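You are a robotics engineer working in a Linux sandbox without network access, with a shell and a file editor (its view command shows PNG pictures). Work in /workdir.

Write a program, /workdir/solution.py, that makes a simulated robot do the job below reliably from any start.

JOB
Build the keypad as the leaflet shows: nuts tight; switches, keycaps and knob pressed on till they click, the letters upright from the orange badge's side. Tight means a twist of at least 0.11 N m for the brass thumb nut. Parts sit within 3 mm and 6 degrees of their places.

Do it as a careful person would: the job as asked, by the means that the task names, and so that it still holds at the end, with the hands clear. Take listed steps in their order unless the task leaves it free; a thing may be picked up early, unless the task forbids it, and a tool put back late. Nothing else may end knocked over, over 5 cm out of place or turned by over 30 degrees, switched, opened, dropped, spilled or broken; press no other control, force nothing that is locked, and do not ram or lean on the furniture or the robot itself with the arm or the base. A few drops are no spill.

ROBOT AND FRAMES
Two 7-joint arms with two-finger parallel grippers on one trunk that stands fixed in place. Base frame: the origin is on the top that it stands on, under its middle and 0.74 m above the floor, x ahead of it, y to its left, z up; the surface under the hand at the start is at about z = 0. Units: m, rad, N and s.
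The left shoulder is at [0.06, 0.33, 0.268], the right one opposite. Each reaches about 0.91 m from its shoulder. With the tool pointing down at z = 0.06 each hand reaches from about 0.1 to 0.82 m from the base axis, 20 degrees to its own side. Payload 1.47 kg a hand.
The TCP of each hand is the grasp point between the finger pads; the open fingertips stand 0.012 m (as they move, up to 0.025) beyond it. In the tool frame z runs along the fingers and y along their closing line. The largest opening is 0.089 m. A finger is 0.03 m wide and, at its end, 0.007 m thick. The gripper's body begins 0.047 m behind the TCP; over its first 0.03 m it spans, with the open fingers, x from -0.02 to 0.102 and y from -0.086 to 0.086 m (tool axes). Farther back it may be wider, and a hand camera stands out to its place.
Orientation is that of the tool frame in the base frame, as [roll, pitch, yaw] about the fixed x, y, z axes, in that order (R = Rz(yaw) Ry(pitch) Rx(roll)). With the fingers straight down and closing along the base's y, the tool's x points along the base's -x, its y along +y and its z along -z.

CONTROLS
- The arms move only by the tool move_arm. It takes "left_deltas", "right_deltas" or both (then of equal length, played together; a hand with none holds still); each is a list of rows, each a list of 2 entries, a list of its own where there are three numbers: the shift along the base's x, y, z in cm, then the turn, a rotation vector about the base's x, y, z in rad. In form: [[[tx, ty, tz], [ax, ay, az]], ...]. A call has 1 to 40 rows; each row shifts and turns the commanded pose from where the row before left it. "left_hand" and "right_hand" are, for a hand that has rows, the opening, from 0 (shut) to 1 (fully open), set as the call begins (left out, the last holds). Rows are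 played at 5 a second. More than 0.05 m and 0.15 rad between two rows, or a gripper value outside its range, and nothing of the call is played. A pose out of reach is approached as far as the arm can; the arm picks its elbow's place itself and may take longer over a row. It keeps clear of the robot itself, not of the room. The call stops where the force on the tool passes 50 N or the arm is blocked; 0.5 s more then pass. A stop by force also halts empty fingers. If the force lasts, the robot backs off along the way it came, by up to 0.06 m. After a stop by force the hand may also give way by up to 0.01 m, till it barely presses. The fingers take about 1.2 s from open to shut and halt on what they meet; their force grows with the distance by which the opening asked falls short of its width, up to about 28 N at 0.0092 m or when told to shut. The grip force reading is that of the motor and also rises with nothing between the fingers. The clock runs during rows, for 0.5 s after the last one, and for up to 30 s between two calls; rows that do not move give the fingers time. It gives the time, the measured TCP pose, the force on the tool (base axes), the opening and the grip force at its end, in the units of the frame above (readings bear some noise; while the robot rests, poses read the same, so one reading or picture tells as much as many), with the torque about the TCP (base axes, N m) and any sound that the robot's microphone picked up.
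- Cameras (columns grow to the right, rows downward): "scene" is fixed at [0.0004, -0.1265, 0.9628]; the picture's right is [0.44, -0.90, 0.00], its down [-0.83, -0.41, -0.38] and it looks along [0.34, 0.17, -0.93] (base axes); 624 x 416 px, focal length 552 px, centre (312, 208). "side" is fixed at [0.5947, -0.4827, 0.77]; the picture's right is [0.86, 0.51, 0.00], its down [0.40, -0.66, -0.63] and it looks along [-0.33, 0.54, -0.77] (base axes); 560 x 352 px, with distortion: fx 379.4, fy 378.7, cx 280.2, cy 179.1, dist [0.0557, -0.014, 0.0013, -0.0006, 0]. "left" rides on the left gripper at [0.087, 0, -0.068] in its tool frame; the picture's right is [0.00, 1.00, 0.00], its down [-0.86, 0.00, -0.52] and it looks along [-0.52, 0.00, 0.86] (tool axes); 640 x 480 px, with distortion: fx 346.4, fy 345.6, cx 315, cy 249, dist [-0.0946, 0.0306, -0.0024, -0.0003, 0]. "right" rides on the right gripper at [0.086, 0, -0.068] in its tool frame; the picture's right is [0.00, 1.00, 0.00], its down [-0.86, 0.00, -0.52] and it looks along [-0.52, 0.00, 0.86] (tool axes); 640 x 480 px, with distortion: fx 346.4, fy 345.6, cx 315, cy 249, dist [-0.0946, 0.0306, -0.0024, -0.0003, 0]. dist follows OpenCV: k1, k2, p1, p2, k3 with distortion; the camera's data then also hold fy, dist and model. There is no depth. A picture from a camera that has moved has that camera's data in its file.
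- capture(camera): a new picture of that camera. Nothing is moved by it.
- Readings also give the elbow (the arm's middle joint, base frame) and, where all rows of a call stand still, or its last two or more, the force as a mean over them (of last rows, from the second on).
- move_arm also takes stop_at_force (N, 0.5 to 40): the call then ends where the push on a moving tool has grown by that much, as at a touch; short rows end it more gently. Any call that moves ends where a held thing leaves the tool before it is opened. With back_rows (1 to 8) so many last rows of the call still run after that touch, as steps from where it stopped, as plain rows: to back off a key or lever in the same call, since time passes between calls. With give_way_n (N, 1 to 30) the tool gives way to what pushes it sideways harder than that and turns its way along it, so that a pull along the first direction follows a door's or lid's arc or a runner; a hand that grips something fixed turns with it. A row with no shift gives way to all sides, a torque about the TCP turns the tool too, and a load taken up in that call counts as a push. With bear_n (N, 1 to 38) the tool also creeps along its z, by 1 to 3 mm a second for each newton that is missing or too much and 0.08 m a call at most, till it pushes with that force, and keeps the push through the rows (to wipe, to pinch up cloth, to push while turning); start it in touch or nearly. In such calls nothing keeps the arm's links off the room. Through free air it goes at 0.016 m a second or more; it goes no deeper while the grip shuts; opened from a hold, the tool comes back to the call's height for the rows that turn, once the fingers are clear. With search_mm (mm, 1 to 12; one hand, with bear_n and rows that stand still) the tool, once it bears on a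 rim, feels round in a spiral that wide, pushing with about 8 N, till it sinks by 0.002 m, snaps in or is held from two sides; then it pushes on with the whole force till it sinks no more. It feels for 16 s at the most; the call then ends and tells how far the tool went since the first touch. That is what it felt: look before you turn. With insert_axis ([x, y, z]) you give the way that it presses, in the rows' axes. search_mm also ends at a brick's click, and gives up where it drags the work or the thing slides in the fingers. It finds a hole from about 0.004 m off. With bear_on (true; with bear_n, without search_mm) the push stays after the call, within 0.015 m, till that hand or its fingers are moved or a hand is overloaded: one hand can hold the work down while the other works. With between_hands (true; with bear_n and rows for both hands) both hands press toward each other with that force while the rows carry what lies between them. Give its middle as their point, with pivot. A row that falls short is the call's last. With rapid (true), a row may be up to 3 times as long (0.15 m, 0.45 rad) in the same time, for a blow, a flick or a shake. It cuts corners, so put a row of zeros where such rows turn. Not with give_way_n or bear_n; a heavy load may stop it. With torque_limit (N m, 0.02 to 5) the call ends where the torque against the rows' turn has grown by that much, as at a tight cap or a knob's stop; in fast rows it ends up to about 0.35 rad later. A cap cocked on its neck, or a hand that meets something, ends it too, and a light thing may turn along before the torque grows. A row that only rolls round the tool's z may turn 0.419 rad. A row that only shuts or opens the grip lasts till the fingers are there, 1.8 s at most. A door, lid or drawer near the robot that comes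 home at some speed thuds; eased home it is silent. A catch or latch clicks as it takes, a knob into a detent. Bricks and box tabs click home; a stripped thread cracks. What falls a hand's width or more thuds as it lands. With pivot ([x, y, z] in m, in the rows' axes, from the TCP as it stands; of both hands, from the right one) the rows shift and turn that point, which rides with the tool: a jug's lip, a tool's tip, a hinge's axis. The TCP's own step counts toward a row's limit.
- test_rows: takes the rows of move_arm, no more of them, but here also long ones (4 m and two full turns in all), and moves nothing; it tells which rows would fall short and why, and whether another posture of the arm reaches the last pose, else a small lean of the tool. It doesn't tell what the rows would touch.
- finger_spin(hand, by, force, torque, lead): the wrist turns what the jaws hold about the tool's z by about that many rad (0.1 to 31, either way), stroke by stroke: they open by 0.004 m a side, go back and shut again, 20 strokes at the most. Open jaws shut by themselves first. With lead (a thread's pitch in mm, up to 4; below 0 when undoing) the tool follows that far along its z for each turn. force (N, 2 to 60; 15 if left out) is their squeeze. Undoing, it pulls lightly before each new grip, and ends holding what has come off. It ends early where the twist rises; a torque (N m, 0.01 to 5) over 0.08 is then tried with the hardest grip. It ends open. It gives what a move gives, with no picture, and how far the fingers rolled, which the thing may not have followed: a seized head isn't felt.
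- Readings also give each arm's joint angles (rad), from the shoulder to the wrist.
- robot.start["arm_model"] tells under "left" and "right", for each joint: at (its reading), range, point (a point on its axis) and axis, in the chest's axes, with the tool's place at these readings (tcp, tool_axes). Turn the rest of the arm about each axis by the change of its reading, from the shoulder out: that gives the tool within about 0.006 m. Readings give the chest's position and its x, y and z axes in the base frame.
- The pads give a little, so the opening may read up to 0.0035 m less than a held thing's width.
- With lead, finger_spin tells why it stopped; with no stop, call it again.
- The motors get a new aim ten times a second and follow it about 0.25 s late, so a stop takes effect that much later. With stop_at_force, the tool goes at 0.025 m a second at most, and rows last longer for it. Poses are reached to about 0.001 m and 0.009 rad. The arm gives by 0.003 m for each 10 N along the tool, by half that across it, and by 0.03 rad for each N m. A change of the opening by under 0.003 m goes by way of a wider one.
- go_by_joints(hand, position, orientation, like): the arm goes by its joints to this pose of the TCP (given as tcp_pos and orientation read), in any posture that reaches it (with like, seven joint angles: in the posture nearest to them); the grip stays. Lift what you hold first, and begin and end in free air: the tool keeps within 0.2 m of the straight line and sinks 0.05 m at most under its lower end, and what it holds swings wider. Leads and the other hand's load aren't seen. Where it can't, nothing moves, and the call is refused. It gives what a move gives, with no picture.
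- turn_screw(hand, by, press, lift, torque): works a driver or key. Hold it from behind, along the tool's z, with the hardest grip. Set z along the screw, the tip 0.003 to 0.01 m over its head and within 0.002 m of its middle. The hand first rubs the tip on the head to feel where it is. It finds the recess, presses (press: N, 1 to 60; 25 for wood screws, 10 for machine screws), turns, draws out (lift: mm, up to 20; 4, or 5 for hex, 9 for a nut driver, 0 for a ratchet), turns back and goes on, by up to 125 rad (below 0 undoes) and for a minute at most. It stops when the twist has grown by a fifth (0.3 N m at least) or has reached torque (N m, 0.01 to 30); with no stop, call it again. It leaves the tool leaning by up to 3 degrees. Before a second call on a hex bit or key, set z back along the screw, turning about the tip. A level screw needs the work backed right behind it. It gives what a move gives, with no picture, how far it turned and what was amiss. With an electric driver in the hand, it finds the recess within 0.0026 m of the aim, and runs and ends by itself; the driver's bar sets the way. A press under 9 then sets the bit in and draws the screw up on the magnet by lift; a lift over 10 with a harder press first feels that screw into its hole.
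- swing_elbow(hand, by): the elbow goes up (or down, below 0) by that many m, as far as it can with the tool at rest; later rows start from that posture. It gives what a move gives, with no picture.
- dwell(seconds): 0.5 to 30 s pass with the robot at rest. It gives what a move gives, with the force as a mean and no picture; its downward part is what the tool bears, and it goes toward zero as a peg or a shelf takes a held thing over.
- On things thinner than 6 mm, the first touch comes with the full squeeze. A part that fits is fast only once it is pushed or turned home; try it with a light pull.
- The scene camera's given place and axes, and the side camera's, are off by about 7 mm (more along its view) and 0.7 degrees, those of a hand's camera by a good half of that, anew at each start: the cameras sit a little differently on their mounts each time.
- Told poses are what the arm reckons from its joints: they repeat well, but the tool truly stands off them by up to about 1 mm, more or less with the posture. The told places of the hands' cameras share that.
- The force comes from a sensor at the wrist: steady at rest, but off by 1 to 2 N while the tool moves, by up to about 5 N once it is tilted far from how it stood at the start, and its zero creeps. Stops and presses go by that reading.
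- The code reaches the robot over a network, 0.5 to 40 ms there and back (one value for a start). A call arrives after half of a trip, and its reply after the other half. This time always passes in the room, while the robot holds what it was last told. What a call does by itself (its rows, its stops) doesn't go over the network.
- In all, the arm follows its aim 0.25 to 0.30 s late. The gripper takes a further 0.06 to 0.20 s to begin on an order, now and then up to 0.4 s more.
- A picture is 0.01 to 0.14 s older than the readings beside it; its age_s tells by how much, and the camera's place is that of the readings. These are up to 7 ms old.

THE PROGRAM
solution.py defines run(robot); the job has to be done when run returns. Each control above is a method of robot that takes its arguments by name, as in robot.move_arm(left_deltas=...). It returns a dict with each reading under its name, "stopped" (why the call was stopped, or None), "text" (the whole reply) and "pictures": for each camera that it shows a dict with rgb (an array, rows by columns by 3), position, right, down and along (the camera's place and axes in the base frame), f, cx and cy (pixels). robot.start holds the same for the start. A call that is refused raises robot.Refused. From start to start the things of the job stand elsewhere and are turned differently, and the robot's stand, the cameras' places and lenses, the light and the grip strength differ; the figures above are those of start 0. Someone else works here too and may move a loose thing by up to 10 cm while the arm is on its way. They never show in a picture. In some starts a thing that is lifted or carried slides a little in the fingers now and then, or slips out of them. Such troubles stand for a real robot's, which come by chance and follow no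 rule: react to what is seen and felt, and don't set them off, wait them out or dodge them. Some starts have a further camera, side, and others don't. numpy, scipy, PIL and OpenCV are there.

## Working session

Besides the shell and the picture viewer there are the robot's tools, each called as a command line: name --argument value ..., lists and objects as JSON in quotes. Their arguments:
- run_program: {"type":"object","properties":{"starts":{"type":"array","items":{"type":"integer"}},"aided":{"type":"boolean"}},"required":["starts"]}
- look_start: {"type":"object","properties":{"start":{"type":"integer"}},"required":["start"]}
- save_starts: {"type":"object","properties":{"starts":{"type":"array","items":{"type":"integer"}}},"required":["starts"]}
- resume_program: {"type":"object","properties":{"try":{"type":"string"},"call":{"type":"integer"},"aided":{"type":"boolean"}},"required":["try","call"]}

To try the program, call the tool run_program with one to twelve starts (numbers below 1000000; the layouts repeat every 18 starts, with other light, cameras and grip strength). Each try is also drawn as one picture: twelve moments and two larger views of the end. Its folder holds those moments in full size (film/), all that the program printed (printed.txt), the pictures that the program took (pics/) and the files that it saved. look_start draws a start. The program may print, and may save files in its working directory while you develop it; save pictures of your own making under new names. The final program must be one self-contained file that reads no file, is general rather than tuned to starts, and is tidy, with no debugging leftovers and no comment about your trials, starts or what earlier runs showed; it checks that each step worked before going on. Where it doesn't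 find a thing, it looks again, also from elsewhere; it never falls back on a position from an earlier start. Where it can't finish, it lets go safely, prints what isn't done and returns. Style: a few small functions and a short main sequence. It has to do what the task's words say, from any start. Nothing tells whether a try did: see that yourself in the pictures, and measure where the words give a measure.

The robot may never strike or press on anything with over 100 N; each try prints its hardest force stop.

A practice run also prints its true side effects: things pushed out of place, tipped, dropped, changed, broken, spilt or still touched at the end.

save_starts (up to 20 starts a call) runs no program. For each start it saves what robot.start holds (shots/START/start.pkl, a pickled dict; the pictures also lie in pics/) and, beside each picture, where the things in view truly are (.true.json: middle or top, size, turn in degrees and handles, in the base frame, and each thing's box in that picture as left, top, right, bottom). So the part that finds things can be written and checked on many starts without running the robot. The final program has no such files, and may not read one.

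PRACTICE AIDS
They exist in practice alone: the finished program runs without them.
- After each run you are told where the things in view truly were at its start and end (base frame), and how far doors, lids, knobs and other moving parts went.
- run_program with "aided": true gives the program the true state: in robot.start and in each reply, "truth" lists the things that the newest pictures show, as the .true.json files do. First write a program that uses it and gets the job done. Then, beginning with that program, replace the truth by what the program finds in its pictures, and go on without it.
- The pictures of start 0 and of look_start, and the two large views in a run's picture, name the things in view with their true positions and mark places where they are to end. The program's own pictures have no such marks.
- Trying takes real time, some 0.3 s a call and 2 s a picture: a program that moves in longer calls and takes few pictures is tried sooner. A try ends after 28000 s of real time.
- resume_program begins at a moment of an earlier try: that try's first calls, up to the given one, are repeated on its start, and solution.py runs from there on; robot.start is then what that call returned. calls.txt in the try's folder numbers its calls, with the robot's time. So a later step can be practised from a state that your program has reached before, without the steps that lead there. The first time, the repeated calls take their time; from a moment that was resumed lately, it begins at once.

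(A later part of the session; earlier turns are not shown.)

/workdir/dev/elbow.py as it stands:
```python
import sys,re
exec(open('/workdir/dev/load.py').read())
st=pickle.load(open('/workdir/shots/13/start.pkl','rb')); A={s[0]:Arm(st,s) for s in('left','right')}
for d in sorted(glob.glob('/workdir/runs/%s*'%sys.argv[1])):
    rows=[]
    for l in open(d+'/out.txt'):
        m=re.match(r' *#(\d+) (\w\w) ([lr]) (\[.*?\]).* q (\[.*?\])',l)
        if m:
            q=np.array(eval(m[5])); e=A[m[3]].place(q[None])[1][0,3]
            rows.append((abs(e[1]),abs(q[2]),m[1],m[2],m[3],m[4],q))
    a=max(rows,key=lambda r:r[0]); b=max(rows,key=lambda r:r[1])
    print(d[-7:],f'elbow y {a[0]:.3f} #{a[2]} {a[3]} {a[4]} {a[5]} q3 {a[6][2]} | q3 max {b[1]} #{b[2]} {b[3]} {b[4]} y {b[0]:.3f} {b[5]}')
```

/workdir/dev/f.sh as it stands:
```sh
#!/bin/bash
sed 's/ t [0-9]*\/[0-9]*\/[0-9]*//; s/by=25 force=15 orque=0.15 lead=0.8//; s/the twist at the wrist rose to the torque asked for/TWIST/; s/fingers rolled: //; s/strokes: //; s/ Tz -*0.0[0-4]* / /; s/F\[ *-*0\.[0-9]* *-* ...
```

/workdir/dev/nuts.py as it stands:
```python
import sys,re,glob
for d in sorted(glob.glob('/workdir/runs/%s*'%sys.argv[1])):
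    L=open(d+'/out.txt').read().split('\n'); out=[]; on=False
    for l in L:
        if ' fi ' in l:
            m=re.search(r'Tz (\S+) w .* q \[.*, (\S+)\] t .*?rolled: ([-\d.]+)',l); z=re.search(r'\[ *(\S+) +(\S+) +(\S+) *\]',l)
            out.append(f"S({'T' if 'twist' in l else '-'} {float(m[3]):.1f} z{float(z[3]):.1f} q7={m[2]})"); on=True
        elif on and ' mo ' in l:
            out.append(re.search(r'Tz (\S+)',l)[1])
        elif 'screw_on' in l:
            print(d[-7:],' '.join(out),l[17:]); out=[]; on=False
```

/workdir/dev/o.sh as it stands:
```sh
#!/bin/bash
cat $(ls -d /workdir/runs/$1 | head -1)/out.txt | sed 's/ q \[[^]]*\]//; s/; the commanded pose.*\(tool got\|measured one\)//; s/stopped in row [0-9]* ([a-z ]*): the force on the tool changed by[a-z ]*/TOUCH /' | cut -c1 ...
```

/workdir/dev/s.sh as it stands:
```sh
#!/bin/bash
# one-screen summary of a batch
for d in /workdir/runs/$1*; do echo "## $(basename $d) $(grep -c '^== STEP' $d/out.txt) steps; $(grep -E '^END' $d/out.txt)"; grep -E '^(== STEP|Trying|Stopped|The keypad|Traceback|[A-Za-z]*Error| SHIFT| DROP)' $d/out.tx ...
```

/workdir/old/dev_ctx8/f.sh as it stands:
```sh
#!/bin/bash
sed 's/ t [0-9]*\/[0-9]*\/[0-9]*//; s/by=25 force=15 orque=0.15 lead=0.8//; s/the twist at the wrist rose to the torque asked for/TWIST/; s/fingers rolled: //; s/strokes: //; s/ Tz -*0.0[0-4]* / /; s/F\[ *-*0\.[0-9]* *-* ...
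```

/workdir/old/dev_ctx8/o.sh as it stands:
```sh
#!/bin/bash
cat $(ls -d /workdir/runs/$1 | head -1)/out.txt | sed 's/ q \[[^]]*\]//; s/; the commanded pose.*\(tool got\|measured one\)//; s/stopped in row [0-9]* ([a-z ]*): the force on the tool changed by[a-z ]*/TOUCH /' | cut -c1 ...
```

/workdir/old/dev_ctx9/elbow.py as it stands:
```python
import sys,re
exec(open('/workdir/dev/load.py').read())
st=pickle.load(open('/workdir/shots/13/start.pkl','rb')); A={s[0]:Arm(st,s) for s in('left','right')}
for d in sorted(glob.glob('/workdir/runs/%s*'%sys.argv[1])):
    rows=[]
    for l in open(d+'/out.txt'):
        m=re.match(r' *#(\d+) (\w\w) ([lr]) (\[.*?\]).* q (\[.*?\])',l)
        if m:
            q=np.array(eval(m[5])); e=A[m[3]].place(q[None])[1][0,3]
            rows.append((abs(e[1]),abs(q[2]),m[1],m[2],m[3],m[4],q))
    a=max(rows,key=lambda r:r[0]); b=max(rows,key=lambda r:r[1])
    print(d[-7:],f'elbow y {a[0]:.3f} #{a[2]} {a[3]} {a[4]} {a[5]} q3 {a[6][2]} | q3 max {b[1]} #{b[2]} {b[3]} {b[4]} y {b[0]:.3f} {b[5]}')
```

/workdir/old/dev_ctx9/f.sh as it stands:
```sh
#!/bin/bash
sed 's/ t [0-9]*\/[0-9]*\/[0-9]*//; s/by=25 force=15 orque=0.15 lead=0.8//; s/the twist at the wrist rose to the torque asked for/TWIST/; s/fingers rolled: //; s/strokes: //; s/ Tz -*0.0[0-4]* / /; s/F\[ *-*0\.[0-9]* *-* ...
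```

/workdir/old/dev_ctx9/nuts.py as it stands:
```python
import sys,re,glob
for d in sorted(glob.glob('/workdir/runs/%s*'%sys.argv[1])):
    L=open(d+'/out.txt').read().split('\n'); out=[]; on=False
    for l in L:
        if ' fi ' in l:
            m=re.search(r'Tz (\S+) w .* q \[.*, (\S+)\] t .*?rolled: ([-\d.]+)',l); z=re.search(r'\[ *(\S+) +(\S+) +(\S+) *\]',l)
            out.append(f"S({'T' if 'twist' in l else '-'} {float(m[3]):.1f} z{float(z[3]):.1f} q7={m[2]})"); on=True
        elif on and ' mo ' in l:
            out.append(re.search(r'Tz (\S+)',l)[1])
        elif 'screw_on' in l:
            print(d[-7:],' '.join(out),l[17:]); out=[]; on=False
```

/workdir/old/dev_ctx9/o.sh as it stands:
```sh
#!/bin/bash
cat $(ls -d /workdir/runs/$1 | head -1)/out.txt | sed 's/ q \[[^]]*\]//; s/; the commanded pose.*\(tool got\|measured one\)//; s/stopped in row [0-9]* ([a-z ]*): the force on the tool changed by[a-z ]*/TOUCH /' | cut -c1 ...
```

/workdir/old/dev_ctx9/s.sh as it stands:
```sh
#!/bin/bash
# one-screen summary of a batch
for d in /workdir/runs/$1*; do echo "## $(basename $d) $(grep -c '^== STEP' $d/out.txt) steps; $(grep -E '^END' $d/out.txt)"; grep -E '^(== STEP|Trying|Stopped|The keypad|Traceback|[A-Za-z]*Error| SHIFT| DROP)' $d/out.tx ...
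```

run_program --starts '[108,111,113,115,116,119,102,121,117,124]' --aided true

```text
start 108: the program ran to its end; ended at 1027 s after 464 calls; force stops 0; side effects: none; picture: runs/034_start108/film.png
truly, at the start (base frame, m): keypad base middle [0.315, 0.05, 0.022], turned -90.0 degrees; foam strip middle [0.413, 0.12, 0.019], turned -90.0 degrees; keypad circuit board middle [0.234, -0.191, 0.018], turned 1.0 degrees; switch plate middle [0.335, 0.288, 0.02], turned 0.0 degrees; brass thumb nut middle [0.419, -0.02, 0.014], turned -96.0 degrees; brass thumb nut middle [0.263, 0.384, 0.006], turned 135.0 degrees; key switch middle [0.234, 0.054, 0.016], turned 123.0 degrees; key switch middle [0.269, 0.065, 0.016], turned 92.0 degrees; key switch middle [0.261, -0.139, 0.016], turned -160.0 degrees; key switch middle [0.397, -0.17, 0.016], turned 176.0 degrees; key switch middle [0.348, -0.081, 0.016], turned -16.0 degrees; red keycap middle [0.128, 0.092, 0.006], turned 30.0 degrees; green keycap middle [0.49, -0.207, 0.006], turned 161.0 degrees; yellow keycap middle [0.168, 0.017, 0.006], turned -139.0 degrees; blue keycap middle [0.237, -0.011, 0.014], turned -90.0 degrees; white keycap middle [0.21, -0.142, 0.014], turned 117.0 degrees
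truly, at the end (base frame, m): keypad base middle [0.314, 0.051, 0.022], turned -90.0 degrees; foam strip middle [0.314, 0.051, 0.021], turned -90.0 degrees; keypad circuit board middle [0.313, 0.051, 0.033], turned -90.0 degrees; switch plate middle [0.314, 0.051, 0.027], turned -90.0 degrees; brass thumb nut middle [0.321, 0.138, 0.035], turned -105.0 degrees; brass thumb nut middle [0.321, -0.036, 0.035], turned 171.0 degrees; key switch middle [0.314, 0.088, 0.033], turned -180.0 degrees; key switch middle [0.314, 0.109, 0.033], turned -180.0 degrees; key switch middle [0.314, 0.046, 0.033], turned -90.0 degrees; key switch middle [0.314, 0.025, 0.033], turned 180.0 degrees; key switch middle [0.314, 0.067, 0.033], turned 180.0 degrees; red keycap middle [0.314, 0.109, 0.043], turned -91.0 degrees; green keycap middle [0.314, 0.088, 0.043], turned -90.0 degrees; yellow keycap middle [0.314, 0.067, 0.043], turned -91.0 degrees; blue keycap middle [0.314, 0.046, 0.043], turned -90.0 degrees; white keycap middle [0.314, 0.025, 0.043], turned -90.0 degrees

start 111: the program ran to its end; ended at 1089 s after 517 calls; force stops 0; side effects: none; picture: runs/034_start111/film.png
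truly, at the start (base frame, m): keypad base middle [0.295, -0.101, 0.022], turned 81.0 degrees; foam strip middle [0.413, -0.03, 0.019], turned -90.0 degrees; keypad circuit board middle [0.413, -0.25, 0.027], turned -90.0 degrees; switch plate middle [0.335, 0.138, 0.02], turned 0.0 degrees; brass thumb nut middle [0.118, -0.03, 0.006], turned 66.0 degrees; brass thumb nut middle [0.078, -0.022, 0.006], turned 117.0 degrees; key switch middle [0.139, 0.013, 0.008], turned -91.0 degrees; key switch middle [0.271, 0.074, 0.016], turned 33.0 degrees; key switch middle [0.474, 0.195, 0.008], turned -41.0 degrees; key switch middle [0.217, -0.306, 0.016], turned -161.0 degrees; key switch middle [0.21, 0.051, 0.016], turned -117.0 degrees; red keycap middle [0.368, -0.107, 0.014], turned -165.0 degrees; green keycap middle [0.208, -0.261, 0.014], turned 119.0 degrees; yellow keycap middle [0.215, -0.116, 0.014], turned 142.0 degrees; blue keycap middle [0.213, -0.183, 0.014], turned -7.0 degrees; white keycap middle [0.143, -0.201, 0.006], turned -12.0 degrees
truly, at the end (base frame, m): keypad base middle [0.293, -0.099, 0.022], turned 80.0 degrees; foam strip middle [0.293, -0.099, 0.021], turned 79.0 degrees; keypad circuit board middle [0.293, -0.099, 0.033], turned 79.0 degrees; switch plate middle [0.293, -0.099, 0.027], turned 79.0 degrees; brass thumb nut middle [0.27, -0.184, 0.035], turned 74.0 degrees; brass thumb nut middle [0.302, -0.012, 0.035], turned 127.0 degrees; key switch middle [0.294, -0.094, 0.033], turned 169.0 degrees; key switch middle [0.29, -0.115, 0.033], turned 170.0 degrees; key switch middle [0.298, -0.074, 0.033], turned -100.0 degrees; key switch middle [0.282, -0.156, 0.033], turned -100.0 degrees; key switch middle [0.286, -0.136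, 0.033], turned -101.0 degrees; red keycap middle [0.282, -0.156, 0.043], turned 80.0 degrees; green keycap middle [0.286, -0.136, 0.043], turned 80.0 degrees; yellow keycap middle [0.29, -0.115, 0.043], turned 79.0 degrees; blue keycap middle [0.294, -0.094, 0.043], turned 79.0 degrees; white keycap middle [0.298, -0.074, 0.043], turned 79.0 degrees

start 113: the program ran to its end; ended at 1300 s after 626 calls; force stops 0; side effects: none; picture: runs/034_start113/film.png
truly, at the start (base frame, m): keypad base middle [0.1, -0.155, 0.018], turned 113.0 degrees; foam strip middle [0.363, -0.03, 0.019], turned -90.0 degrees; keypad circuit board middle [0.291, -0.338, 0.018], turned 3.0 degrees; switch plate middle [0.285, 0.138, 0.02], turned 0.0 degrees; brass thumb nut middle [0.088, -0.024, 0.006], turned 95.0 degrees; brass thumb nut middle [0.262, -0.015, 0.014], turned -74.0 degrees; key switch middle [0.142, 0.052, 0.012], turned 137.0 degrees; key switch middle [0.281, 0.19, 0.008], turned 69.0 degrees; key switch middle [0.302, -0.194, 0.016], turned -106.0 degrees; key switch middle [0.102, 0.058, 0.008], turned 39.0 degrees; key switch middle [0.266, -0.052, 0.016], turned -59.0 degrees; red keycap middle [0.149, -0.451, 0.006], turned 23.0 degrees; green keycap middle [0.243, -0.09, 0.014], turned 43.0 degrees; yellow keycap middle [0.282, -0.371, 0.014], turned -19.0 degrees; blue keycap middle [0.221, 0.001, 0.014], turned 159.0 degrees; white keycap middle [0.269, -0.141, 0.014], turned -149.0 degrees
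truly, at the end (base frame, m): keypad base middle [0.287, -0.008, 0.022], turned 90.0 degrees; foam strip middle [0.287, -0.008, 0.021], turned 90.0 degrees; keypad circuit board middle [0.287, -0.007, 0.033], turned 90.0 degrees; switch plate middle [0.287, -0.007, 0.027], turned 90.0 degrees; brass thumb nut middle [0.28, 0.079, 0.035], turned 116.0 degrees; brass thumb nut middle [0.281, -0.095, 0.035], turned -71.0 degrees; key switch middle [0.287, -0.023, 0.033], turned 90.0 degrees; key switch middle [0.287, -0.002, 0.033], turned -179.0 degrees; key switch middle [0.287, -0.044, 0.033], turned -180.0 degrees; key switch middle [0.287, 0.019, 0.033], turned 91.0 degrees; key switch middle [0.287, -0.065, 0.033], turned -90.0 degrees; red keycap middle [0.287, -0.065, 0.043], turned 90.0 degrees; green keycap middle [0.287, -0.044, 0.043], turned 91.0 degrees; yellow keycap middle [0.287, -0.023, 0.043], turned 90.0 degrees; blue keycap middle [0.287, -0.002, 0.043], turned 90.0 degrees; white keycap middle [0.287, 0.019, 0.043], turned 90.0 degrees

start 115: the program ran to its end; ended at 1228 s after 577 calls; force stops 0; side effects: none; picture: runs/034_start115/film.png
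truly, at the start (base frame, m): keypad base middle [0.33, -0.057, 0.022], turned -104.0 degrees; foam strip middle [0.413, 0.02, 0.019], turned -90.0 degrees; keypad circuit board middle [0.413, -0.2, 0.027], turned -90.0 degrees; switch plate middle [0.335, 0.188, 0.02], turned 0.0 degrees; brass thumb nut middle [0.137, -0.076, 0.006], turned 63.0 degrees; brass thumb nut middle [0.154, 0.138, 0.006], turned -125.0 degrees; key switch middle [0.167, -0.003, 0.008], turned -83.0 degrees; key switch middle [0.312, 0.083, 0.016], turned 24.0 degrees; key switch middle [0.179, 0.164, 0.007], turned -82.0 degrees; key switch middle [0.32, 0.306, 0.008], turned 84.0 degrees; key switch middle [0.127, -0.03, 0.008], turned 35.0 degrees; red keycap middle [0.269, -0.314, 0.014], turned -164.0 degrees; green keycap middle [0.237, -0.136, 0.014], turned 16.0 degrees; yellow keycap middle [0.202, -0.232, 0.014], turned -10.0 degrees; blue keycap middle [0.319, -0.351, 0.006], turned -102.0 degrees; white keycap middle [0.34, -0.254, 0.014], turned 130.0 degrees
truly, at the end (base frame, m): keypad base middle [0.33, -0.057, 0.022], turned -104.0 degrees; foam strip middle [0.33, -0.056, 0.021], turned -104.0 degrees; keypad circuit board middle [0.331, -0.056, 0.033], turned -104.0 degrees; switch plate middle [0.331, -0.056, 0.027], turned -104.0 degrees; brass thumb nut middle [0.316, -0.143, 0.035], turned -120.0 degrees; brass thumb nut middle [0.359, 0.026, 0.035], turned -118.0 degrees; key switch middle [0.34, -0.021, 0.033], turned -15.0 degrees; key switch middle [0.345, 0.0, 0.033], turned -14.0 degrees; key switch middle [0.33, -0.061, 0.033], turned 75.0 degrees; key switch middle [0.325, -0.082, 0.033], turned 76.0 degrees; key switch middle [0.335, -0.041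, 0.033], turned -104.0 degrees; red keycap middle [0.345, 0.0, 0.043], turned -104.0 degrees; green keycap middle [0.34, -0.021, 0.043], turned -105.0 degrees; yellow keycap middle [0.335, -0.041, 0.043], turned -104.0 degrees; blue keycap middle [0.33, -0.061, 0.043], turned -104.0 degrees; white keycap middle [0.325, -0.082, 0.043], turned -104.0 degrees

start 116: the program ran to its end; ended at 505 s after 315 calls; force stops 0; side effects: none; picture: runs/034_start116/film.png
truly, at the start (base frame, m): keypad base middle [0.265, 0.0, 0.022], turned -90.0 degrees; foam strip middle [0.363, 0.07, 0.019], turned -90.0 degrees; keypad circuit board middle [0.363, -0.15, 0.027], turned -90.0 degrees; switch plate middle [0.285, 0.238, 0.02], turned 0.0 degrees; brass thumb nut middle [0.319, -0.018, 0.014], turned -88.0 degrees; brass thumb nut middle [0.183, -0.069, 0.014], turned 7.0 degrees; key switch middle [0.139, -0.038, 0.009], turned 49.0 degrees; key switch middle [0.051, -0.161, 0.008], turned -47.0 degrees; key switch middle [0.106, 0.001, 0.008], turned -48.0 degrees; key switch middle [0.19, -0.134, 0.016], turned 132.0 degrees; key switch middle [0.135, 0.164, 0.007], turned 92.0 degrees; red keycap middle [0.202, 0.075, 0.014], turned 16.0 degrees; green keycap middle [0.161, -0.244, 0.014], turned -163.0 degrees; yellow keycap middle [0.074, -0.2, 0.006], turned 134.0 degrees; blue keycap middle [0.305, -0.141, 0.014], turned 30.0 degrees; white keycap middle [0.109, 0.052, 0.006], turned 126.0 degrees
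truly, at the end (base frame, m): keypad base middle [0.265, 0.0, 0.022], turned -90.0 degrees; foam strip middle [0.265, 0.0, 0.022], turned -90.0 degrees; keypad circuit board middle [0.265, 0.0, 0.033], turned -90.0 degrees; switch plate middle [0.301, 0.101, 0.02], turned -52.0 degrees; brass thumb nut middle [0.341, -0.04, 0.014], turned -104.0 degrees; brass thumb nut middle [0.183, -0.069, 0.014], turned 7.0 degrees; key switch middle [0.139, -0.038, 0.009], turned 49.0 degrees; key switch middle [0.051, -0.161, 0.008], turned -47.0 degrees; key switch middle [0.106, 0.001, 0.008], turned -48.0 degrees; key switch middle [0.19, -0.134, 0.016], turned 132.0 degrees; key switch middle [0.135, 0.164, 0.007], turned 92.0 degrees; red keycap middle [0.202, 0.075, 0.014], turned 16.0 degrees; green keycap middle [0.161, -0.244, 0.014], turned -163.0 degrees; yellow keycap middle [0.074, -0.2, 0.006], turned 134.0 degrees; blue keycap middle [0.305, -0.141, 0.014], turned 30.0 degrees; white keycap middle [0.109, 0.052, 0.006], turned 126.0 degrees

start 119: the program ran to its end; ended at 1186 s after 566 calls; force stops 0; side effects: none; picture: runs/034_start119/film.png
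truly, at the start (base frame, m): keypad base middle [0.296, -0.101, 0.022], turned 88.0 degrees; foam strip middle [0.413, 0.02, 0.019], turned -90.0 degrees; keypad circuit board middle [0.38, -0.248, 0.023], turned -92.0 degrees; switch plate middle [0.335, 0.188, 0.02], turned 0.0 degrees; brass thumb nut middle [0.363, -0.081, 0.014], turned -14.0 degrees; brass thumb nut middle [0.101, -0.021, 0.006], turned 79.0 degrees; key switch middle [0.231, -0.16, 0.016], turned 36.0 degrees; key switch middle [0.223, 0.0, 0.016], turned 92.0 degrees; key switch middle [0.179, 0.045, 0.007], turned -1.0 degrees; key switch middle [0.212, -0.255, 0.016], turned 162.0 degrees; key switch middle [0.154, -0.011, 0.008], turned 124.0 degrees; red keycap middle [0.34, -0.344, 0.006], turned -126.0 degrees; green keycap middle [0.166, -0.132, 0.006], turned 19.0 degrees; yellow keycap middle [0.233, -0.292, 0.014], turned 137.0 degrees; blue keycap middle [0.29, -0.32, 0.014], turned 137.0 degrees; white keycap middle [0.125, -0.142, 0.006], turned -28.0 degrees
truly, at the end (base frame, m): keypad base middle [0.295, -0.101, 0.022], turned 88.0 degrees; foam strip middle [0.295, -0.101, 0.021], turned 88.0 degrees; keypad circuit board middle [0.295, -0.102, 0.033], turned 89.0 degrees; switch plate middle [0.295, -0.102, 0.027], turned 88.0 degrees; brass thumb nut middle [0.285, -0.188, 0.035], turned 3.0 degrees; brass thumb nut middle [0.291, -0.014, 0.035], turned 97.0 degrees; key switch middle [0.294, -0.16, 0.033], turned 89.0 degrees; key switch middle [0.294, -0.139, 0.033], turned -92.0 degrees; key switch middle [0.296, -0.076, 0.033], turned -1.0 degrees; key switch middle [0.295, -0.118, 0.033], turned -92.0 degrees; key switch middle [0.295, -0.097, 0.033],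 turned 89.0 degrees; red keycap middle [0.294, -0.16, 0.043], turned 88.0 degrees; green keycap middle [0.294, -0.139, 0.043], turned 88.0 degrees; yellow keycap middle [0.295, -0.118, 0.043], turned 89.0 degrees; blue keycap middle [0.295, -0.097, 0.043], turned 88.0 degrees; white keycap middle [0.296, -0.076, 0.043], turned 89.0 degrees

start 102: the program ran to its end; ended at 1191 s after 562 calls; force stops 0; side effects: none; picture: runs/034_start102/film.png
truly, at the start (base frame, m): keypad base middle [0.265, 0.0, 0.022], turned -90.0 degrees; foam strip middle [0.363, 0.07, 0.019], turned -90.0 degrees; keypad circuit board middle [0.317, -0.299, 0.015], turned -166.0 degrees; switch plate middle [0.285, 0.238, 0.02], turned 0.0 degrees; brass thumb nut middle [0.072, 0.009, 0.006], turned 180.0 degrees; brass thumb nut middle [0.387, -0.083, 0.014], turned -103.0 degrees; key switch middle [0.113, -0.029, 0.008], turned 142.0 degrees; key switch middle [0.203, 0.011, 0.016], turned -61.0 degrees; key switch middle [0.099, 0.214, 0.008], turned 0.0 degrees; key switch middle [0.126, -0.162, 0.007], turned -81.0 degrees; key switch middle [0.311, -0.193, 0.016], turned 37.0 degrees; red keycap middle [0.212, -0.191, 0.014], turned -7.0 degrees; green keycap middle [0.118, 0.054, 0.006], turned -70.0 degrees; yellow keycap middle [0.292, -0.136, 0.014], turned 128.0 degrees; blue keycap middle [0.071, -0.257, 0.006], turned -113.0 degrees; white keycap middle [0.119, 0.102, 0.006], turned -98.0 degrees
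truly, at the end (base frame, m): keypad base middle [0.264, 0.001, 0.022], turned -91.0 degrees; foam strip middle [0.264, 0.002, 0.021], turned -90.0 degrees; keypad circuit board middle [0.264, 0.002, 0.033], turned -90.0 degrees; switch plate middle [0.264, 0.001, 0.027], turned -90.0 degrees; brass thumb nut middle [0.27, -0.086, 0.035], turned -74.0 degrees; brass thumb nut middle [0.272, 0.088, 0.035], turned -85.0 degrees; key switch middle [0.265, 0.038, 0.033], turned 0.0 degrees; key switch middle [0.265, 0.059, 0.033], turned -90.0 degrees; key switch middle [0.264, -0.025, 0.033], turned 90.0 degrees; key switch middle [0.264, -0.004, 0.033], turned 180.0 degrees; key switch middle [0.264, 0.017, 0.033], turned -90.0 degrees; red keycap middle [0.265, 0.059, 0.043], turned -91.0 degrees; green keycap middle [0.265, 0.038, 0.043], turned -90.0 degrees; yellow keycap middle [0.264, 0.017, 0.043], turned -91.0 degrees; blue keycap middle [0.264, -0.004, 0.043], turned -91.0 degrees; white keycap middle [0.264, -0.025, 0.043], turned -90.0 degrees

start 121: the program ran to its end; ended at 1033 s after 475 calls; force stops 0; side effects: none; picture: runs/034_start121/film.png
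truly, at the start (base frame, m): keypad base middle [0.143, 0.033, 0.014], turned -86.0 degrees; foam strip middle [0.413, 0.07, 0.019], turned -90.0 degrees; keypad circuit board middle [0.412, -0.267, 0.02], turned -89.0 degrees; switch plate middle [0.335, 0.238, 0.02], turned 0.0 degrees; brass thumb nut middle [0.293, 0.102, 0.014], turned -138.0 degrees; brass thumb nut middle [0.277, 0.334, 0.006], turned 134.0 degrees; key switch middle [0.222, -0.026, 0.016], turned -127.0 degrees; key switch middle [0.35, -0.117, 0.016], turned 129.0 degrees; key switch middle [0.224, 0.026, 0.016], turned -101.0 degrees; key switch middle [0.3, 0.191, 0.016], turned 17.0 degrees; key switch middle [0.138, -0.106, 0.008], turned 104.0 degrees; red keycap middle [0.363, 0.041, 0.014], turned 63.0 degrees; green keycap middle [0.363, 0.122, 0.014], turned 128.0 degrees; yellow keycap middle [0.483, -0.239, 0.006], turned 77.0 degrees; blue keycap middle [0.25, -0.309, 0.006], turned -28.0 degrees; white keycap middle [0.341, -0.046, 0.014], turned 75.0 degrees
truly, at the end (base frame, m): keypad base middle [0.301, 0.001, 0.022], turned -61.0 degrees; foam strip middle [0.301, 0.002, 0.021], turned -61.0 degrees; keypad circuit board middle [0.302, 0.001, 0.033], turned -61.0 degrees; switch plate middle [0.302, 0.001, 0.027], turned -61.0 degrees; brass thumb nut middle [0.265, 0.081, 0.035], turned -132.0 degrees; brass thumb nut middle [0.349, -0.071, 0.035], turned 154.0 degrees; key switch middle [0.284, 0.034, 0.033], turned 29.0 degrees; key switch middle [0.294, 0.015, 0.033], turned -151.0 degrees; key switch middle [0.274, 0.052, 0.033], turned -62.0 degrees; key switch middle [0.314, -0.022, 0.033], turned 119.0 degrees; key switch middle [0.304, -0.003, 0.033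], turned 29.0 degrees; red keycap middle [0.274, 0.052, 0.043], turned -61.0 degrees; green keycap middle [0.284, 0.034, 0.043], turned -61.0 degrees; yellow keycap middle [0.294, 0.015, 0.043], turned -62.0 degrees; blue keycap middle [0.304, -0.003, 0.043], turned -61.0 degrees; white keycap middle [0.314, -0.022, 0.043], turned -62.0 degrees

start 117: the program ran to its end; ended at 763 s after 489 calls; force stops 0; side effects: none; picture: runs/034_start117/film.png
truly, at the start (base frame, m): keypad base middle [0.341, 0.135, 0.022], turned -97.0 degrees; foam strip middle [0.413, 0.12, 0.019], turned -90.0 degrees; keypad circuit board middle [0.413, -0.1, 0.027], turned -90.0 degrees; switch plate middle [0.335, 0.288, 0.02], turned 0.0 degrees; brass thumb nut middle [0.201, 0.094, 0.014], turned 172.0 degrees; brass thumb nut middle [0.234, -0.061, 0.014], turned -126.0 degrees; key switch middle [0.281, 0.355, 0.007], turned -36.0 degrees; key switch middle [0.278, 0.224, 0.016], turned -133.0 degrees; key switch middle [0.331, -0.205, 0.016], turned 107.0 degrees; key switch middle [0.088, 0.096, 0.008], turned 79.0 degrees; key switch middle [0.248, -0.186, 0.016], turned -88.0 degrees; red keycap middle [0.21, -0.104, 0.014], turned 54.0 degrees; green keycap middle [0.157, 0.245, 0.006], turned -11.0 degrees; yellow keycap middle [0.499, -0.217, 0.006], turned -80.0 degrees; blue keycap middle [0.346, -0.113, 0.014], turned 170.0 degrees; white keycap middle [0.312, -0.258, 0.006], turned 67.0 degrees
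truly, at the end (base frame, m): keypad base middle [0.341, 0.135, 0.022], turned -97.0 degrees; foam strip middle [0.342, 0.135, 0.022], turned -97.0 degrees; keypad circuit board middle [0.342, 0.135, 0.033], turned -97.0 degrees; switch plate middle [0.312, 0.139, 0.022], turned -97.0 degrees; brass thumb nut middle [0.201, 0.094, 0.014], turned 172.0 degrees; brass thumb nut middle [0.34, -0.04, 0.014], turned -119.0 degrees; key switch middle [0.281, 0.355, 0.007], turned -36.0 degrees; key switch middle [0.29, -0.01, 0.016], turned 90.0 degrees; key switch middle [0.331, -0.205, 0.016], turned 107.0 degrees; key switch middle [0.088, 0.096, 0.008], turned 79.0 degrees; key switch middle [0.248, -0.186, 0.016], turned -88.0 degrees; red keycap middle [0.26, -0.06, 0.014], turned 0.0 degrees; green keycap middle [0.157, 0.245, 0.006], turned -11.0 degrees; yellow keycap middle [0.499, -0.217, 0.006], turned -80.0 degrees; blue keycap middle [0.346, -0.113, 0.014], turned 170.0 degrees; white keycap middle [0.312, -0.258, 0.006], turned 67.0 degrees

start 124: the program ran to its end; ended at 1205 s after 585 calls; force stops 0; side effects: none; picture: runs/034_start124/film.png
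truly, at the start (base frame, m): keypad base middle [0.315, -0.05, 0.022], turned -90.0 degrees; foam strip middle [0.413, 0.02, 0.019], turned -90.0 degrees; keypad circuit board middle [0.413, -0.2, 0.027], turned -90.0 degrees; switch plate middle [0.335, 0.188, 0.02], turned 0.0 degrees; brass thumb nut middle [0.115, -0.012, 0.006], turned 108.0 degrees; brass thumb nut middle [0.22, 0.283, 0.006], turned -96.0 degrees; key switch middle [0.258, -0.009, 0.016], turned 19.0 degrees; key switch middle [0.122, -0.155, 0.008], turned -94.0 degrees; key switch middle [0.352, -0.297, 0.016], turned 163.0 degrees; key switch middle [0.368, -0.043, 0.016], turned 30.0 degrees; key switch middle [0.178, -0.326, 0.007], turned -48.0 degrees; red keycap middle [0.14, -0.236, 0.006], turned 66.0 degrees; green keycap middle [0.201, -0.183, 0.014], turned -54.0 degrees; yellow keycap middle [0.431, -0.366, 0.006], turned 72.0 degrees; blue keycap middle [0.187, -0.085, 0.006], turned 44.0 degrees; white keycap middle [0.241, -0.224, 0.014], turned -141.0 degrees
truly, at the end (base frame, m): keypad base middle [0.315, -0.05, 0.022], turned -90.0 degrees; foam strip middle [0.315, -0.05, 0.021], turned -90.0 degrees; keypad circuit board middle [0.315, -0.05, 0.033], turned -90.0 degrees; switch plate middle [0.315, -0.05, 0.027], turned -90.0 degrees; brass thumb nut middle [0.322, 0.037, 0.035], turned 118.0 degrees; brass thumb nut middle [0.322, -0.137, 0.035], turned -105.0 degrees; key switch middle [0.315, 0.008, 0.033], turned 0.0 degrees; key switch middle [0.315, -0.034, 0.033], turned 90.0 degrees; key switch middle [0.315, -0.055, 0.033], turned -90.0 degrees; key switch middle [0.315, -0.013, 0.033], turned -90.0 degrees; key switch middle [0.315, -0.076, 0.033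], turned -90.0 degrees; red keycap middle [0.315, 0.008, 0.043], turned -90.0 degrees; green keycap middle [0.315, -0.013, 0.043], turned -91.0 degrees; yellow keycap middle [0.315, -0.034, 0.043], turned -90.0 degrees; blue keycap middle [0.315, -0.055, 0.045], turned -91.0 degrees; white keycap middle [0.315, -0.076, 0.043], turned -91.0 degrees
```

```bash
cd /workdir; dev/s.sh 034 70 12; python3 dev/snaps.py 034; python3 dev/nuts.py 034; python3 dev/elbow.py 034 | tail -10
```

```text
## 034_start102 16 steps; END calls 562 t 2327 cpu 67 MB 246
nut: shift nut|5x switch: shift switch|green: shift green|blue: shift blue|knob: The keypad is built.|
## 034_start108 16 steps; END calls 464 t 1923 cpu 57 MB 248
plate: the plate has slipped out of the fingers.|nut: shift nut|knob: The keypad is built.|
## 034_start111 16 steps; END calls 517 t 2040 cpu 58 MB 246
2x nut: shift nut|switch: shift switch|green: shift green|blue: shift blue|white: shift white|knob: The keypad is built.|
## 034_start113 16 steps; END calls 626 t 2400 cpu 81 MB 245
foam: shift nut|foam: shift green|foam: shift switch|foam: shift base|nut: shift nut|3x switch: shift switch|switch: the switch came loose again.|switch: the part is stuck.|red: shift red|knob: The keypad is built.|
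## 034_start115 16 steps; END calls 577 t 2314 cpu 78 MB 247
plate: the plate has slipped out of the fingers.|switch: shift switch|yellow: shift yellow|blue: the blue has slipped out of the fingers.|blue: shift blue|knob: shift knob|knob: The keypad is built.|
## 034_start116 3 steps; END calls 315 t 887 cpu 75 MB 250
plate: the plate has slipped out of the fingers.|plate: shift plate|plate: the plate cannot be taken hold of.|plate: shift plate|plate: the plate cannot be taken hold of.|2x plate: shift plate|plate: the plate cannot be taken hold of.|plate: shift plate|plate: the plate cannot be taken hold of.|plate: shift plate|plate: the plate cannot be taken hold of.|plate: shift plate|
## 034_start117 3 steps; END calls 489 t 1278 cpu 88 MB 251
foam: the foam does not go into its place.|4x foam: shift foam|plate: the plate has slipped out of the fingers.|3x plate: shift plate|plate: the plate cannot be taken hold of.|plate: shift plate|plate: the plate cannot be taken hold of.|plate: shift plate|plate: the plate cannot be taken hold of.|plate: shift plate|plate: the plate cannot be taken hold of.|plate: shift plate|
## 034_start119 16 steps; END calls 566 t 2142 cpu 75 MB 248
foam: the foam has slipped out of the fingers.|nut: shift nut|2x switch: shift switch|switch: the switch came loose again.|red: shift red|yellow: shift yellow|knob: shift knob|knob: The keypad is built.|
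## 034_start121 16 steps; END calls 475 t 2013 cpu 61 MB 245
foam: shift white|foam: shift base|yellow: the yellow is not where it was seen.|knob: The keypad is built.|
## 034_start124 16 steps; END calls 585 t 2199 cpu 66 MB 246
2x nut: shift nut|switch: the switch came loose again.|2x switch: shift switch|red: shift red|blue: shift blue|knob: shift knob|knob: The keypad is built.|
034_start113 switch #414 grip pop
034_start113 switch #435 f7touch pop
034_start119 switch #358 grip pop
034_start124 switch #301 grip pop
034_start124 switch #322 f7free pop
034_start124 switch #333 f7free pop
('cap', 'f15', 'snap') 1
('cap', 'f7touch', 'snap') 2
('cap', 'search', 'snap') 37
('knob', 'f7touch', 'snap') 5
('knob', 'search', 'snap') 3
('switch', 'f15', 'snap') 1
('switch', 'f7free', 'pop') 2
('switch', 'f7touch', 'pop') 1
('switch', 'f7touch', 'snap') 38
('switch', 'grip', 'pop') 3
('switch', 'grip', 'snap') 2
('switch', 'search', 'snap') 4
tart102 S(- 19.9 z59.5 q7=-2.81) S(- 15.7 z57.2 q7=-2.82) S(T 1.4 z56.6 q7=-1.65) -0.01 0.0 0.17 gap 10.1 -> -1.2 True
tart102 S(- 18.2 z58.2 q7=-2.96) S(- 14.9 z55.2 q7=-1.79) S(T 0.4 z55.1 q7=-2.21) 0.01 -0.01 0.02 0.03 0.0 0.07 0.06 0.02 S(T 1.2 z55.1 q7=0.1) 0.0 0.02 0.01 0.02 0.02 0.13 0.06 -0.01 gap 10.1 -> -1.1 True
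tart108 S(- 17.5 z60.1 q7=-2.7) S(- 15.7 z57.5 q7=-2.71) S(T 4.0 z56.7 q7=0.3) 0.04 0.1 0.16 0.12 0.12 0.04 0.09 0.2 gap 9.9 -> -1.0 True
tart108 S(- 18.5 z58.7 q7=-2.63) S(- 16.2 z57.7 q7=-3.02) S(T 2.3 z57.8 q7=-1.61) 0.01 0.04 0.16 0.09 0.09 0.02 0.11 0.17 gap 9.8 -> 1.4 True
tart111 S(- 21.1 z58.3 q7=-2.38) S(- 16.2 z55.1 q7=-2.86) S(T 0.2 z55.1 q7=-0.34) 0.0 -0.01 0.13 0.19 gap 9.6 -> -2.0 True
tart111 S(- 21.1 z60.4 q7=-2.9) S(- 16.1 z59.7 q7=-3.05) S(T 0.0 z59.5 q7=-0.3) 0.0 0.02 0.17 gap 9.6 -> 1.2 True
tart113 S(- 19.4 z60.7 q7=3.05) S(- 15.7 z59.6 q7=3.06) S(T 1.9 z59.6 q7=1.33) 0.03 0.03 0.24 gap 9.9 -> 2.2 True
tart113 S(- 20.6 z60.4 q7=3.06) S(- 15.7 z59.5 q7=3.06) S(T 3.2 z59.1 q7=0.6) 0.04 0.05 0.16 0.13 0.06 0.11 0.14 0.13 S(T 0.9 z58.9 q7=2.13) 0.04 0.06 0.16 0.13 0.1 0.04 0.16 0.17 gap 10.0 -> 2.7 True
tart115 S(- 16.9 z60.0 q7=2.84) S(- 15.7 z57.4 q7=2.86) S(T 4.3 z56.9 q7=0.41) -0.01 -0.02 0.15 gap 10.0 -> -0.1 True
tart115 S(- 19.4 z61.4 q7=3.06) S(- 15.7 z58.7 q7=3.06) S(T 5.4 z57.9 q7=1.93) -0.01 -0.01 0.14 0.11 0.08 0.04 0.05 0.12 gap 9.6 -> 0.8 True
tart119 S(- 21.1 z58.4 q7=2.46) S(- 16.1 z55.9 q7=2.8) S(T 0.0 z55.6 q7=0.28) -0.01 -0.01 0.12 0.19 gap 9.5 -> -2.1 True
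tart119 S(- 19.5 z57.0 q7=2.76) S(- 13.4 z55.3 q7=2.62) S(T 4.1 z54.3 q7=-0.19) -0.01 0.01 0.19 gap 10.2 -> -0.8 True
tart121 S(- 20.6 z59.8 q7=-3.06) S(- 15.7 z57.3 q7=-3.07) S(T 0.7 z56.8 q7=-0.19) 0.0 0.0 0.17 gap 9.8 -> 0.1 True
tart121 S(- 18.5 z59.8 q7=-2.99) S(- 15.7 z59.1 q7=-2.98) S(T 3.2 z58.8 q7=-0.36) 0.02 0.01 0.2 gap 9.4 -> 2.2 True
tart124 S(- 20.8 z58.5 q7=-2.6) S(- 15.9 z56.4 q7=-2.78) S(T 0.5 z56.2 q7=-2.17) -0.02 0.0 0.11 0.13 0.09 0.04 0.03 0.09 gap 9.8 -> -2.1 True
tart124 S(- 21.1 z59.2 q7=-2.34) S(- 16.2 z57.9 q7=-2.81) S(T 0.8 z57.7 q7=0.05) -0.01 -0.03 0.13 0.14 0.1 0.07 0.02 0.06 gap 10.5 -> 0.5 True
tart102 elbow y 0.477 #363 go l [ 99.7 211.4  72.5] q3 0.0 | q3 max 1.04 #178 fi l y 0.271 [272.2 -86.3  58.2]
tart108 elbow y 0.441 #115 go r [ 226.8 -100.3  270.3] q3 0.04 | q3 max 1.02 #216 fi l y 0.297 [321.  -35.4  57.7]
tart111 elbow y 0.439 #30 go r [230.1 -99.5 270.3] q3 0.03 | q3 max 1.13 #195 fi l y 0.305 [302.5 -12.8  59.7]
tart113 elbow y 0.488 #74 go r [ 140.3 -131.5   98.7] q3 0.05 | q3 max 1.18 #210 fi r y 0.264 [283.8 -95.8  59.6]
tart115 elbow y 0.444 #463 go r [ 224.5 -100.   269.7] q3 0.03 | q3 max 1.19 #215 fi r y 0.247 [ 314.8 -142.2   58.7]
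tart116 elbow y 0.470 #279 go r [178.1 -92.  270.1] q3 0.04 | q3 max 0.15 #48 mo r y 0.312 [214.5  -0.5  92.8]
tart117 elbow y 0.473 #354 go l [202.7 138.4 269.8] q3 0.04 | q3 max 0.13 #130 go l y 0.259 [220.5 -38.5  61. ]
tart119 elbow y 0.444 #430 mo r [ 168.8 -132.4   75.7] q3 -0.03 | q3 max 0.84 #161 fi r y 0.278 [ 285.2 -188.4   58.4]
tart121 elbow y 0.454 #374 go r [ 221.  -106.3  270.5] q3 -0.01 | q3 max 1.19 #178 fi l y 0.375 [264.3  80.8  57.3]
tart124 elbow y 0.453 #405 go r [ 140.6 -231.6   69.6] q3 0.02 | q3 max 1.17 #153 mo l y 0.311 [322.3  38.1  56. ]
```

```bash
cd /workdir && dev/o.sh 034_start124 500| dev/f.sh 240 | awk '/STEP blue/{p=1} p' | grep -v '^ #[0-9]* go' | sed 's/stopped in row 3 (right hand)://; s/the right tool went since the first touch//' | head -42
```

```text
== STEP blue call 486 t 1941
 #487 mo r [313.5 -37.6 113.7] y-90 l1 _hand=1.0 w 88.8 
 inspect blue pic 115 share 0.75 col 0.97 [186.9 -83.8 -0. ] yaw 44.8 tilt 0.0 ERR [-0.1 1.2 -0. ] dy 0.8 tt 0
 SHIFT blue [186.9 -83.8 -0. ] yaw 44.8 tilt 0.0
 GRASP blue right hold [-7.5 -0. 29.8] w 18
 follow blue pic 116 share 0.70 moved [-0. 0.1 0. ] [-0. -0. 2.] ERR [-0.2 1.3 -0. ] dy 2.7 tt 0
 #494 mo r [176.4 -73.9 48.8] y-223 l25 _hand=0.283 F[1. 0.1 0.1] w 24.8 
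 #495 mo r [182. -79.3 32.1] y-223 l25 force=4 w 24.8 TOUCH 
 follow blue pic 117 share 0.62 moved [-0.2 0.1 0. ] [-0. -0. -1.5] ERR [-0.4 1.2 -0. ] dy 1.3 tt 0
 #497 mo r [182. -79.3 32.2] y-223 l25 _hand=0.07 F[1.3 0.3 0.3] Tz -0.06 w 17.5 
 #498 mo r [172.5 -70.7 80. ] y-223 l25 force=7 F[ 1. -0.1 0.2] w 17.5 
 #500 mo r [237.5 87.6 57.8] y-210 l25 F[1.1 0.2 0.2] w 17.5 
 #501 mo r [244.8 83.7 40.4] y-210 l25 force=3 w 17.5 TOUCH 
 #502 mo r [244.8 83.7 40.4] y-210 l25 _hand=0.276 F[1. 0.1 0. ] w 24.3 
 #503 mo r [233.2 89.3 88. ] y-210 l25 force=7 F[1.3 0.3 0.4] w 24.3 
 #504 mo r [233.3 89.5 88.1] y-210 l25 _hand=1.0 F[1.1 0.3 0.2] w 88.8 
 inspect blue pic 119 share 0.89 col 0.72 [250.3 80.5 7.9] yaw 57.9 tilt 0.1 ERR [-0.7 1.5 -0.1] dy -0.1 tt 0
 GRASP blue right hold [-4. -0. 26.4] w 18
 follow blue pic 120 share 0.89 moved [-0. 0.3 -0. ] [-0. -0. 0.] ERR [-1. 1.6 -0.1] dy -0.1 tt 0
 #511 mo r [252.4 84.1 54. ] y-122 l0 _hand=0.283 w 24.8 
 #512 mo r [252.7 83.9 34.7] y-122 l0 force=4 F[1.3 0.4 0.8] w 24.8 
 follow blue pic 121 share 0.78 moved [-0.5 -0.2 0. ] [-0. 0. -0.2] ERR [-1. 1.1 -0.1] dy -0.3 tt 0
 #514 mo r [252.7 83.8 34.5] y-122 l0 _hand=0.07 F[1. 0.2 0.5] w 18.1 
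 #515 mo r [252.3 84. 84.4] y-122 l0 force=7 F[1. 0. 1.3] w 18.1 
 bring blue pic 122 share 0.77 moved [-0. -0.2 1. ] [ 0.2 -0.4 0.4] ERR [ 0.5 1.4 -0.4] dy 0.5 tt 2
 #518 mo r [315.9 -59.8 113.6] y90 l-0 w 18.1 
 #519 mo r [315.6 -59.6 73.1] y90 l-1 F[1.2 0.2 1.1] w 18.1 
 #520 mo r [316.4 -59.4 73.7] y89 l-0 F[1.2 0.1 0.7] w 18.1 
 #521 mo r [315.1 -59.6 74. ] y89 l-1 w 18.1 
 #522 mo r [315.3 -58.9 64.3] y89 l-1 force=7 F[0.7 0.8 2.4] w 18.1 TOUCH ['heard: snap']
 FASTEN press_on gap 10.4 -> 0.7 True
 #523 mo r [315.2 -59.3 63.9] y89 l-1 _hand=0.282 F[0.8 0.3 1. ] w 25.1 
 #524 mo r [315.9 -60. 113.9] y89 l-1 force=7 w 25.1 
== STEP white call 524 t 2039
 #525 mo r [315.5 -59.9 113.7] y90 l-1 _hand=1.0 w 88.8 
 inspect white pic 124 share 0.78 col 0.95 [ 241.7 -223.1 8. ] yaw -141.2 tilt 0.1 ERR [ 0.7 0.9 -0.1] dy -0.2 tt 0
 GRASP white left hold [ 4. 0. 26.4] w 18
 follow white pic 125 share 0.87 moved [ 0. -0. 0.] [ 0. -0. -0.] ERR [ 0.7 1. -0. ] dy -0.2 tt 0
 #533 mo l [ 238.7 -225.5 54.3] y-141 l-0 _hand=0.283 w 25.1 
 #534 mo l [ 238.5 -225.4 34.7] y-141 l-0 force=4 w 25.1 
 follow white pic 126 share 0.92 moved [-0. -0. 0.] [ 0. 0. -0.5] ERR [ 0.7 1. -0. ] dy -0.7 tt 0
 #536 mo l [ 238.5 -225.5 34.9] y-141 l-0 _hand=0.07 w 18.1 
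```

```bash
cd /workdir && for r in 034_start124 034_start113 034_start119; do echo "## $r"; dev/o.sh $r 500| dev/f.sh 260 | grep -v ' go ' | awk '/STEP switch/{p=1} /STEP red/{p=0} p' | grep -B4 -A4 'heard: pop' | grep -v 'follow\|^ #[0-9]* mo . \[[^]]*\] y[-0-9]* l[-0-9]* \(F[^]]*\] \)*w [0-9.]* $' | sed 's/stopped in row 3 (right hand)://; s/the right tool went since the first touch//' | cut -c1-140 | head -34; done
```

```text
## 034_start124
 #300 mo r [314.9 -56. 55.3] y90 l0 force=7 F[1.2 0.7 1. ] w 14.3 TOUCH ['heard: snap']
 FASTEN press_on gap 10.2 -> 0.2 True
 #301 mo r [314.7 -57.1 55.4] y90 l1 _hand=0.24 F[1. 0. 0.2] w 21.6 ['heard: pop']
 #302 mo r [314.1 -57.1 105.3] y90 l1 force=7 w 21.6 
Trying again: the switch came loose again.
 #303 mo r [314.2 -56.8 105.5] y90 l1 _hand=1.0 w 88.8 
 inspect base pic 75 share 0.66 col 0.66 [314.9 -47.7 8. ] yaw -90.1 tilt 0.6 ERR [ 0. 1.1 -0.7] dy -0.1 tt 0
--
 #319 mo r [314.7 -56.3 55.3] y-92 l0 ear_n=12 ch_mm=3 F[1.9 0.7 0.2] Tz 0.08 w 14.3  it sank and bears again, or is held from two [': [-0.0
 #320 mo r [314.8 -56.2 55.3] y-92 l-0 force=15 F[1.4 0.4 1.1] Tz 0.08 w 14.3 TOUCH 
 #321 mo r [314.8 -56.2 55.3] y-92 l-0 force=5 F[ 1.3 -0.1 0.3] Tz 0.08 w 14.3 TOUCH 
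 FASTEN press_on gap 0.9 -> 0.9 False
 #322 mo r [314.6 -56.4 105.3] y-92 l-0 force=7 F[ 1.1 0.1 -0.3] w 14.3 ['heard: pop']
 bring switch pic 80 share 0.83 moved [-0. 0. -0.2] [0.1 0.3 0. ] ERR [0.2 1.2 0.5] dy -0.0 tt 1
--
 #330 mo r [315. -50.1 58.3] y89 l0 ear_n=12 ch_mm=3 F[1.7 0.2 0.5] w 14.3  it sank and bears again, or is held from two [': [-0.0001, 0.000
 #331 mo r [315.1 -50.1 58.3] y89 l0 force=15 F[1.1 0.2 1.1] w 14.3 TOUCH 
 #332 mo r [315. -50.1 58.3] y89 l0 force=5 F[1. 0.2 0. ] w 14.3 TOUCH 
 FASTEN press_on gap 10.1 -> 3.6 False
 #333 mo r [314.8 -50. 108.1] y89 l0 force=7 F[ 1.4 -0.1 -0.2] w 14.3 ['heard: pop']
 bring switch pic 81 share 0.85 moved [-0. 0. 0.2] [ 0.1 1. -0.1] ERR [-0.1 1. 1.2] dy -0.5 tt 0
 #338 mo r [315.1 -50.3 58.4] y-270 l1 force=7 F[ 1.6 1.3 -1.8] w 14.3 TOUCH ['heard: snap']
## 034_start113
 #413 mo l [288.8 -0.7 54.7] y-91 l-0 force=7 F[-0.1 -1.4 0.4] Tz 0.07 w 14.4 TOUCH ['heard: snap']
 FASTEN press_on gap 9.8 -> -0.2 True
 #414 mo l [288.6 -0.2 54.8] y-91 l-0 _hand=0.241 w 21.6 ['heard: pop']
 #415 mo l [288.7 -0.2 105.2] y-91 l-0 force=7 w 21.6 
Trying again: the switch came loose again.
 #416 mo l [288.7 -0.3 105.1] y-91 l-0 _hand=1.0 w 88.8 
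 inspect base pic 104 share 0.75 col 0.64 [288.9 -9.4 8. ] yaw 89.5 tilt 0.3 ERR [-1.1 -0.4 -0.7] dy -0.5 tt 0
--
 #432 mo l [286.8 -0.6 55. ] y-90 l-0 ear_n=12 ch_mm=3 Tz 0.05 w 14.4 stopped in row 3 (left hand): it sank and bears again, or is held from
 #433 mo l [286.9 -0.6 55. ] y-90 l-0 force=15 w 14.4 TOUCH 
 #434 mo l [286.9 -0.6 55. ] y-90 l-0 force=5 w 14.4 TOUCH 
 FASTEN press_on gap 0.2 -> 0.4 False
 #435 mo l [287.6 -1.6 59. ] y-90 l-0 force=7 F[-0.9 0.4 7.6] w 14.4 TOUCH ['heard: pop']
 #436 mo l [287.6 -1.8 58.8] y-90 l-1 force=15 F[-2.8 3.2 16.9] w 14.4 
 #437 mo l [287.4 -1.6 59.3] y-90 l-1 _hand=0.241 w 21.6 
 #438 mo l [285.6 0.7 100.9] y-90 l0 force=7 w 21.6 
Trying again: the part is stuck.
## 034_start119
 #357 mo l [295.5 -71.2 54.8] y88 l0 force=7 F[0.1 1.3 1.4] w 14.3 TOUCH ['heard: snap']
 FASTEN press_on gap 9.9 -> 0.5 True
 #358 mo l [295.6 -71.2 55.1] y88 l1 _hand=0.24 w 21.7 ['heard: pop']
 #359 mo l [295.9 -71.8 105.4] y88 l1 force=7 w 21.7 
Trying again: the switch came loose again.
 #360 mo l [295.9 -71.8 105.1] y88 l1 _hand=1.0 w 88.9 
 inspect base pic 95 share 0.82 col 0.68 [ 294.7 -101.8 8.5] yaw 88.2 tilt 0.3 ERR [-0.2 -0.8 -0.2] dy 0.2 tt 0
```

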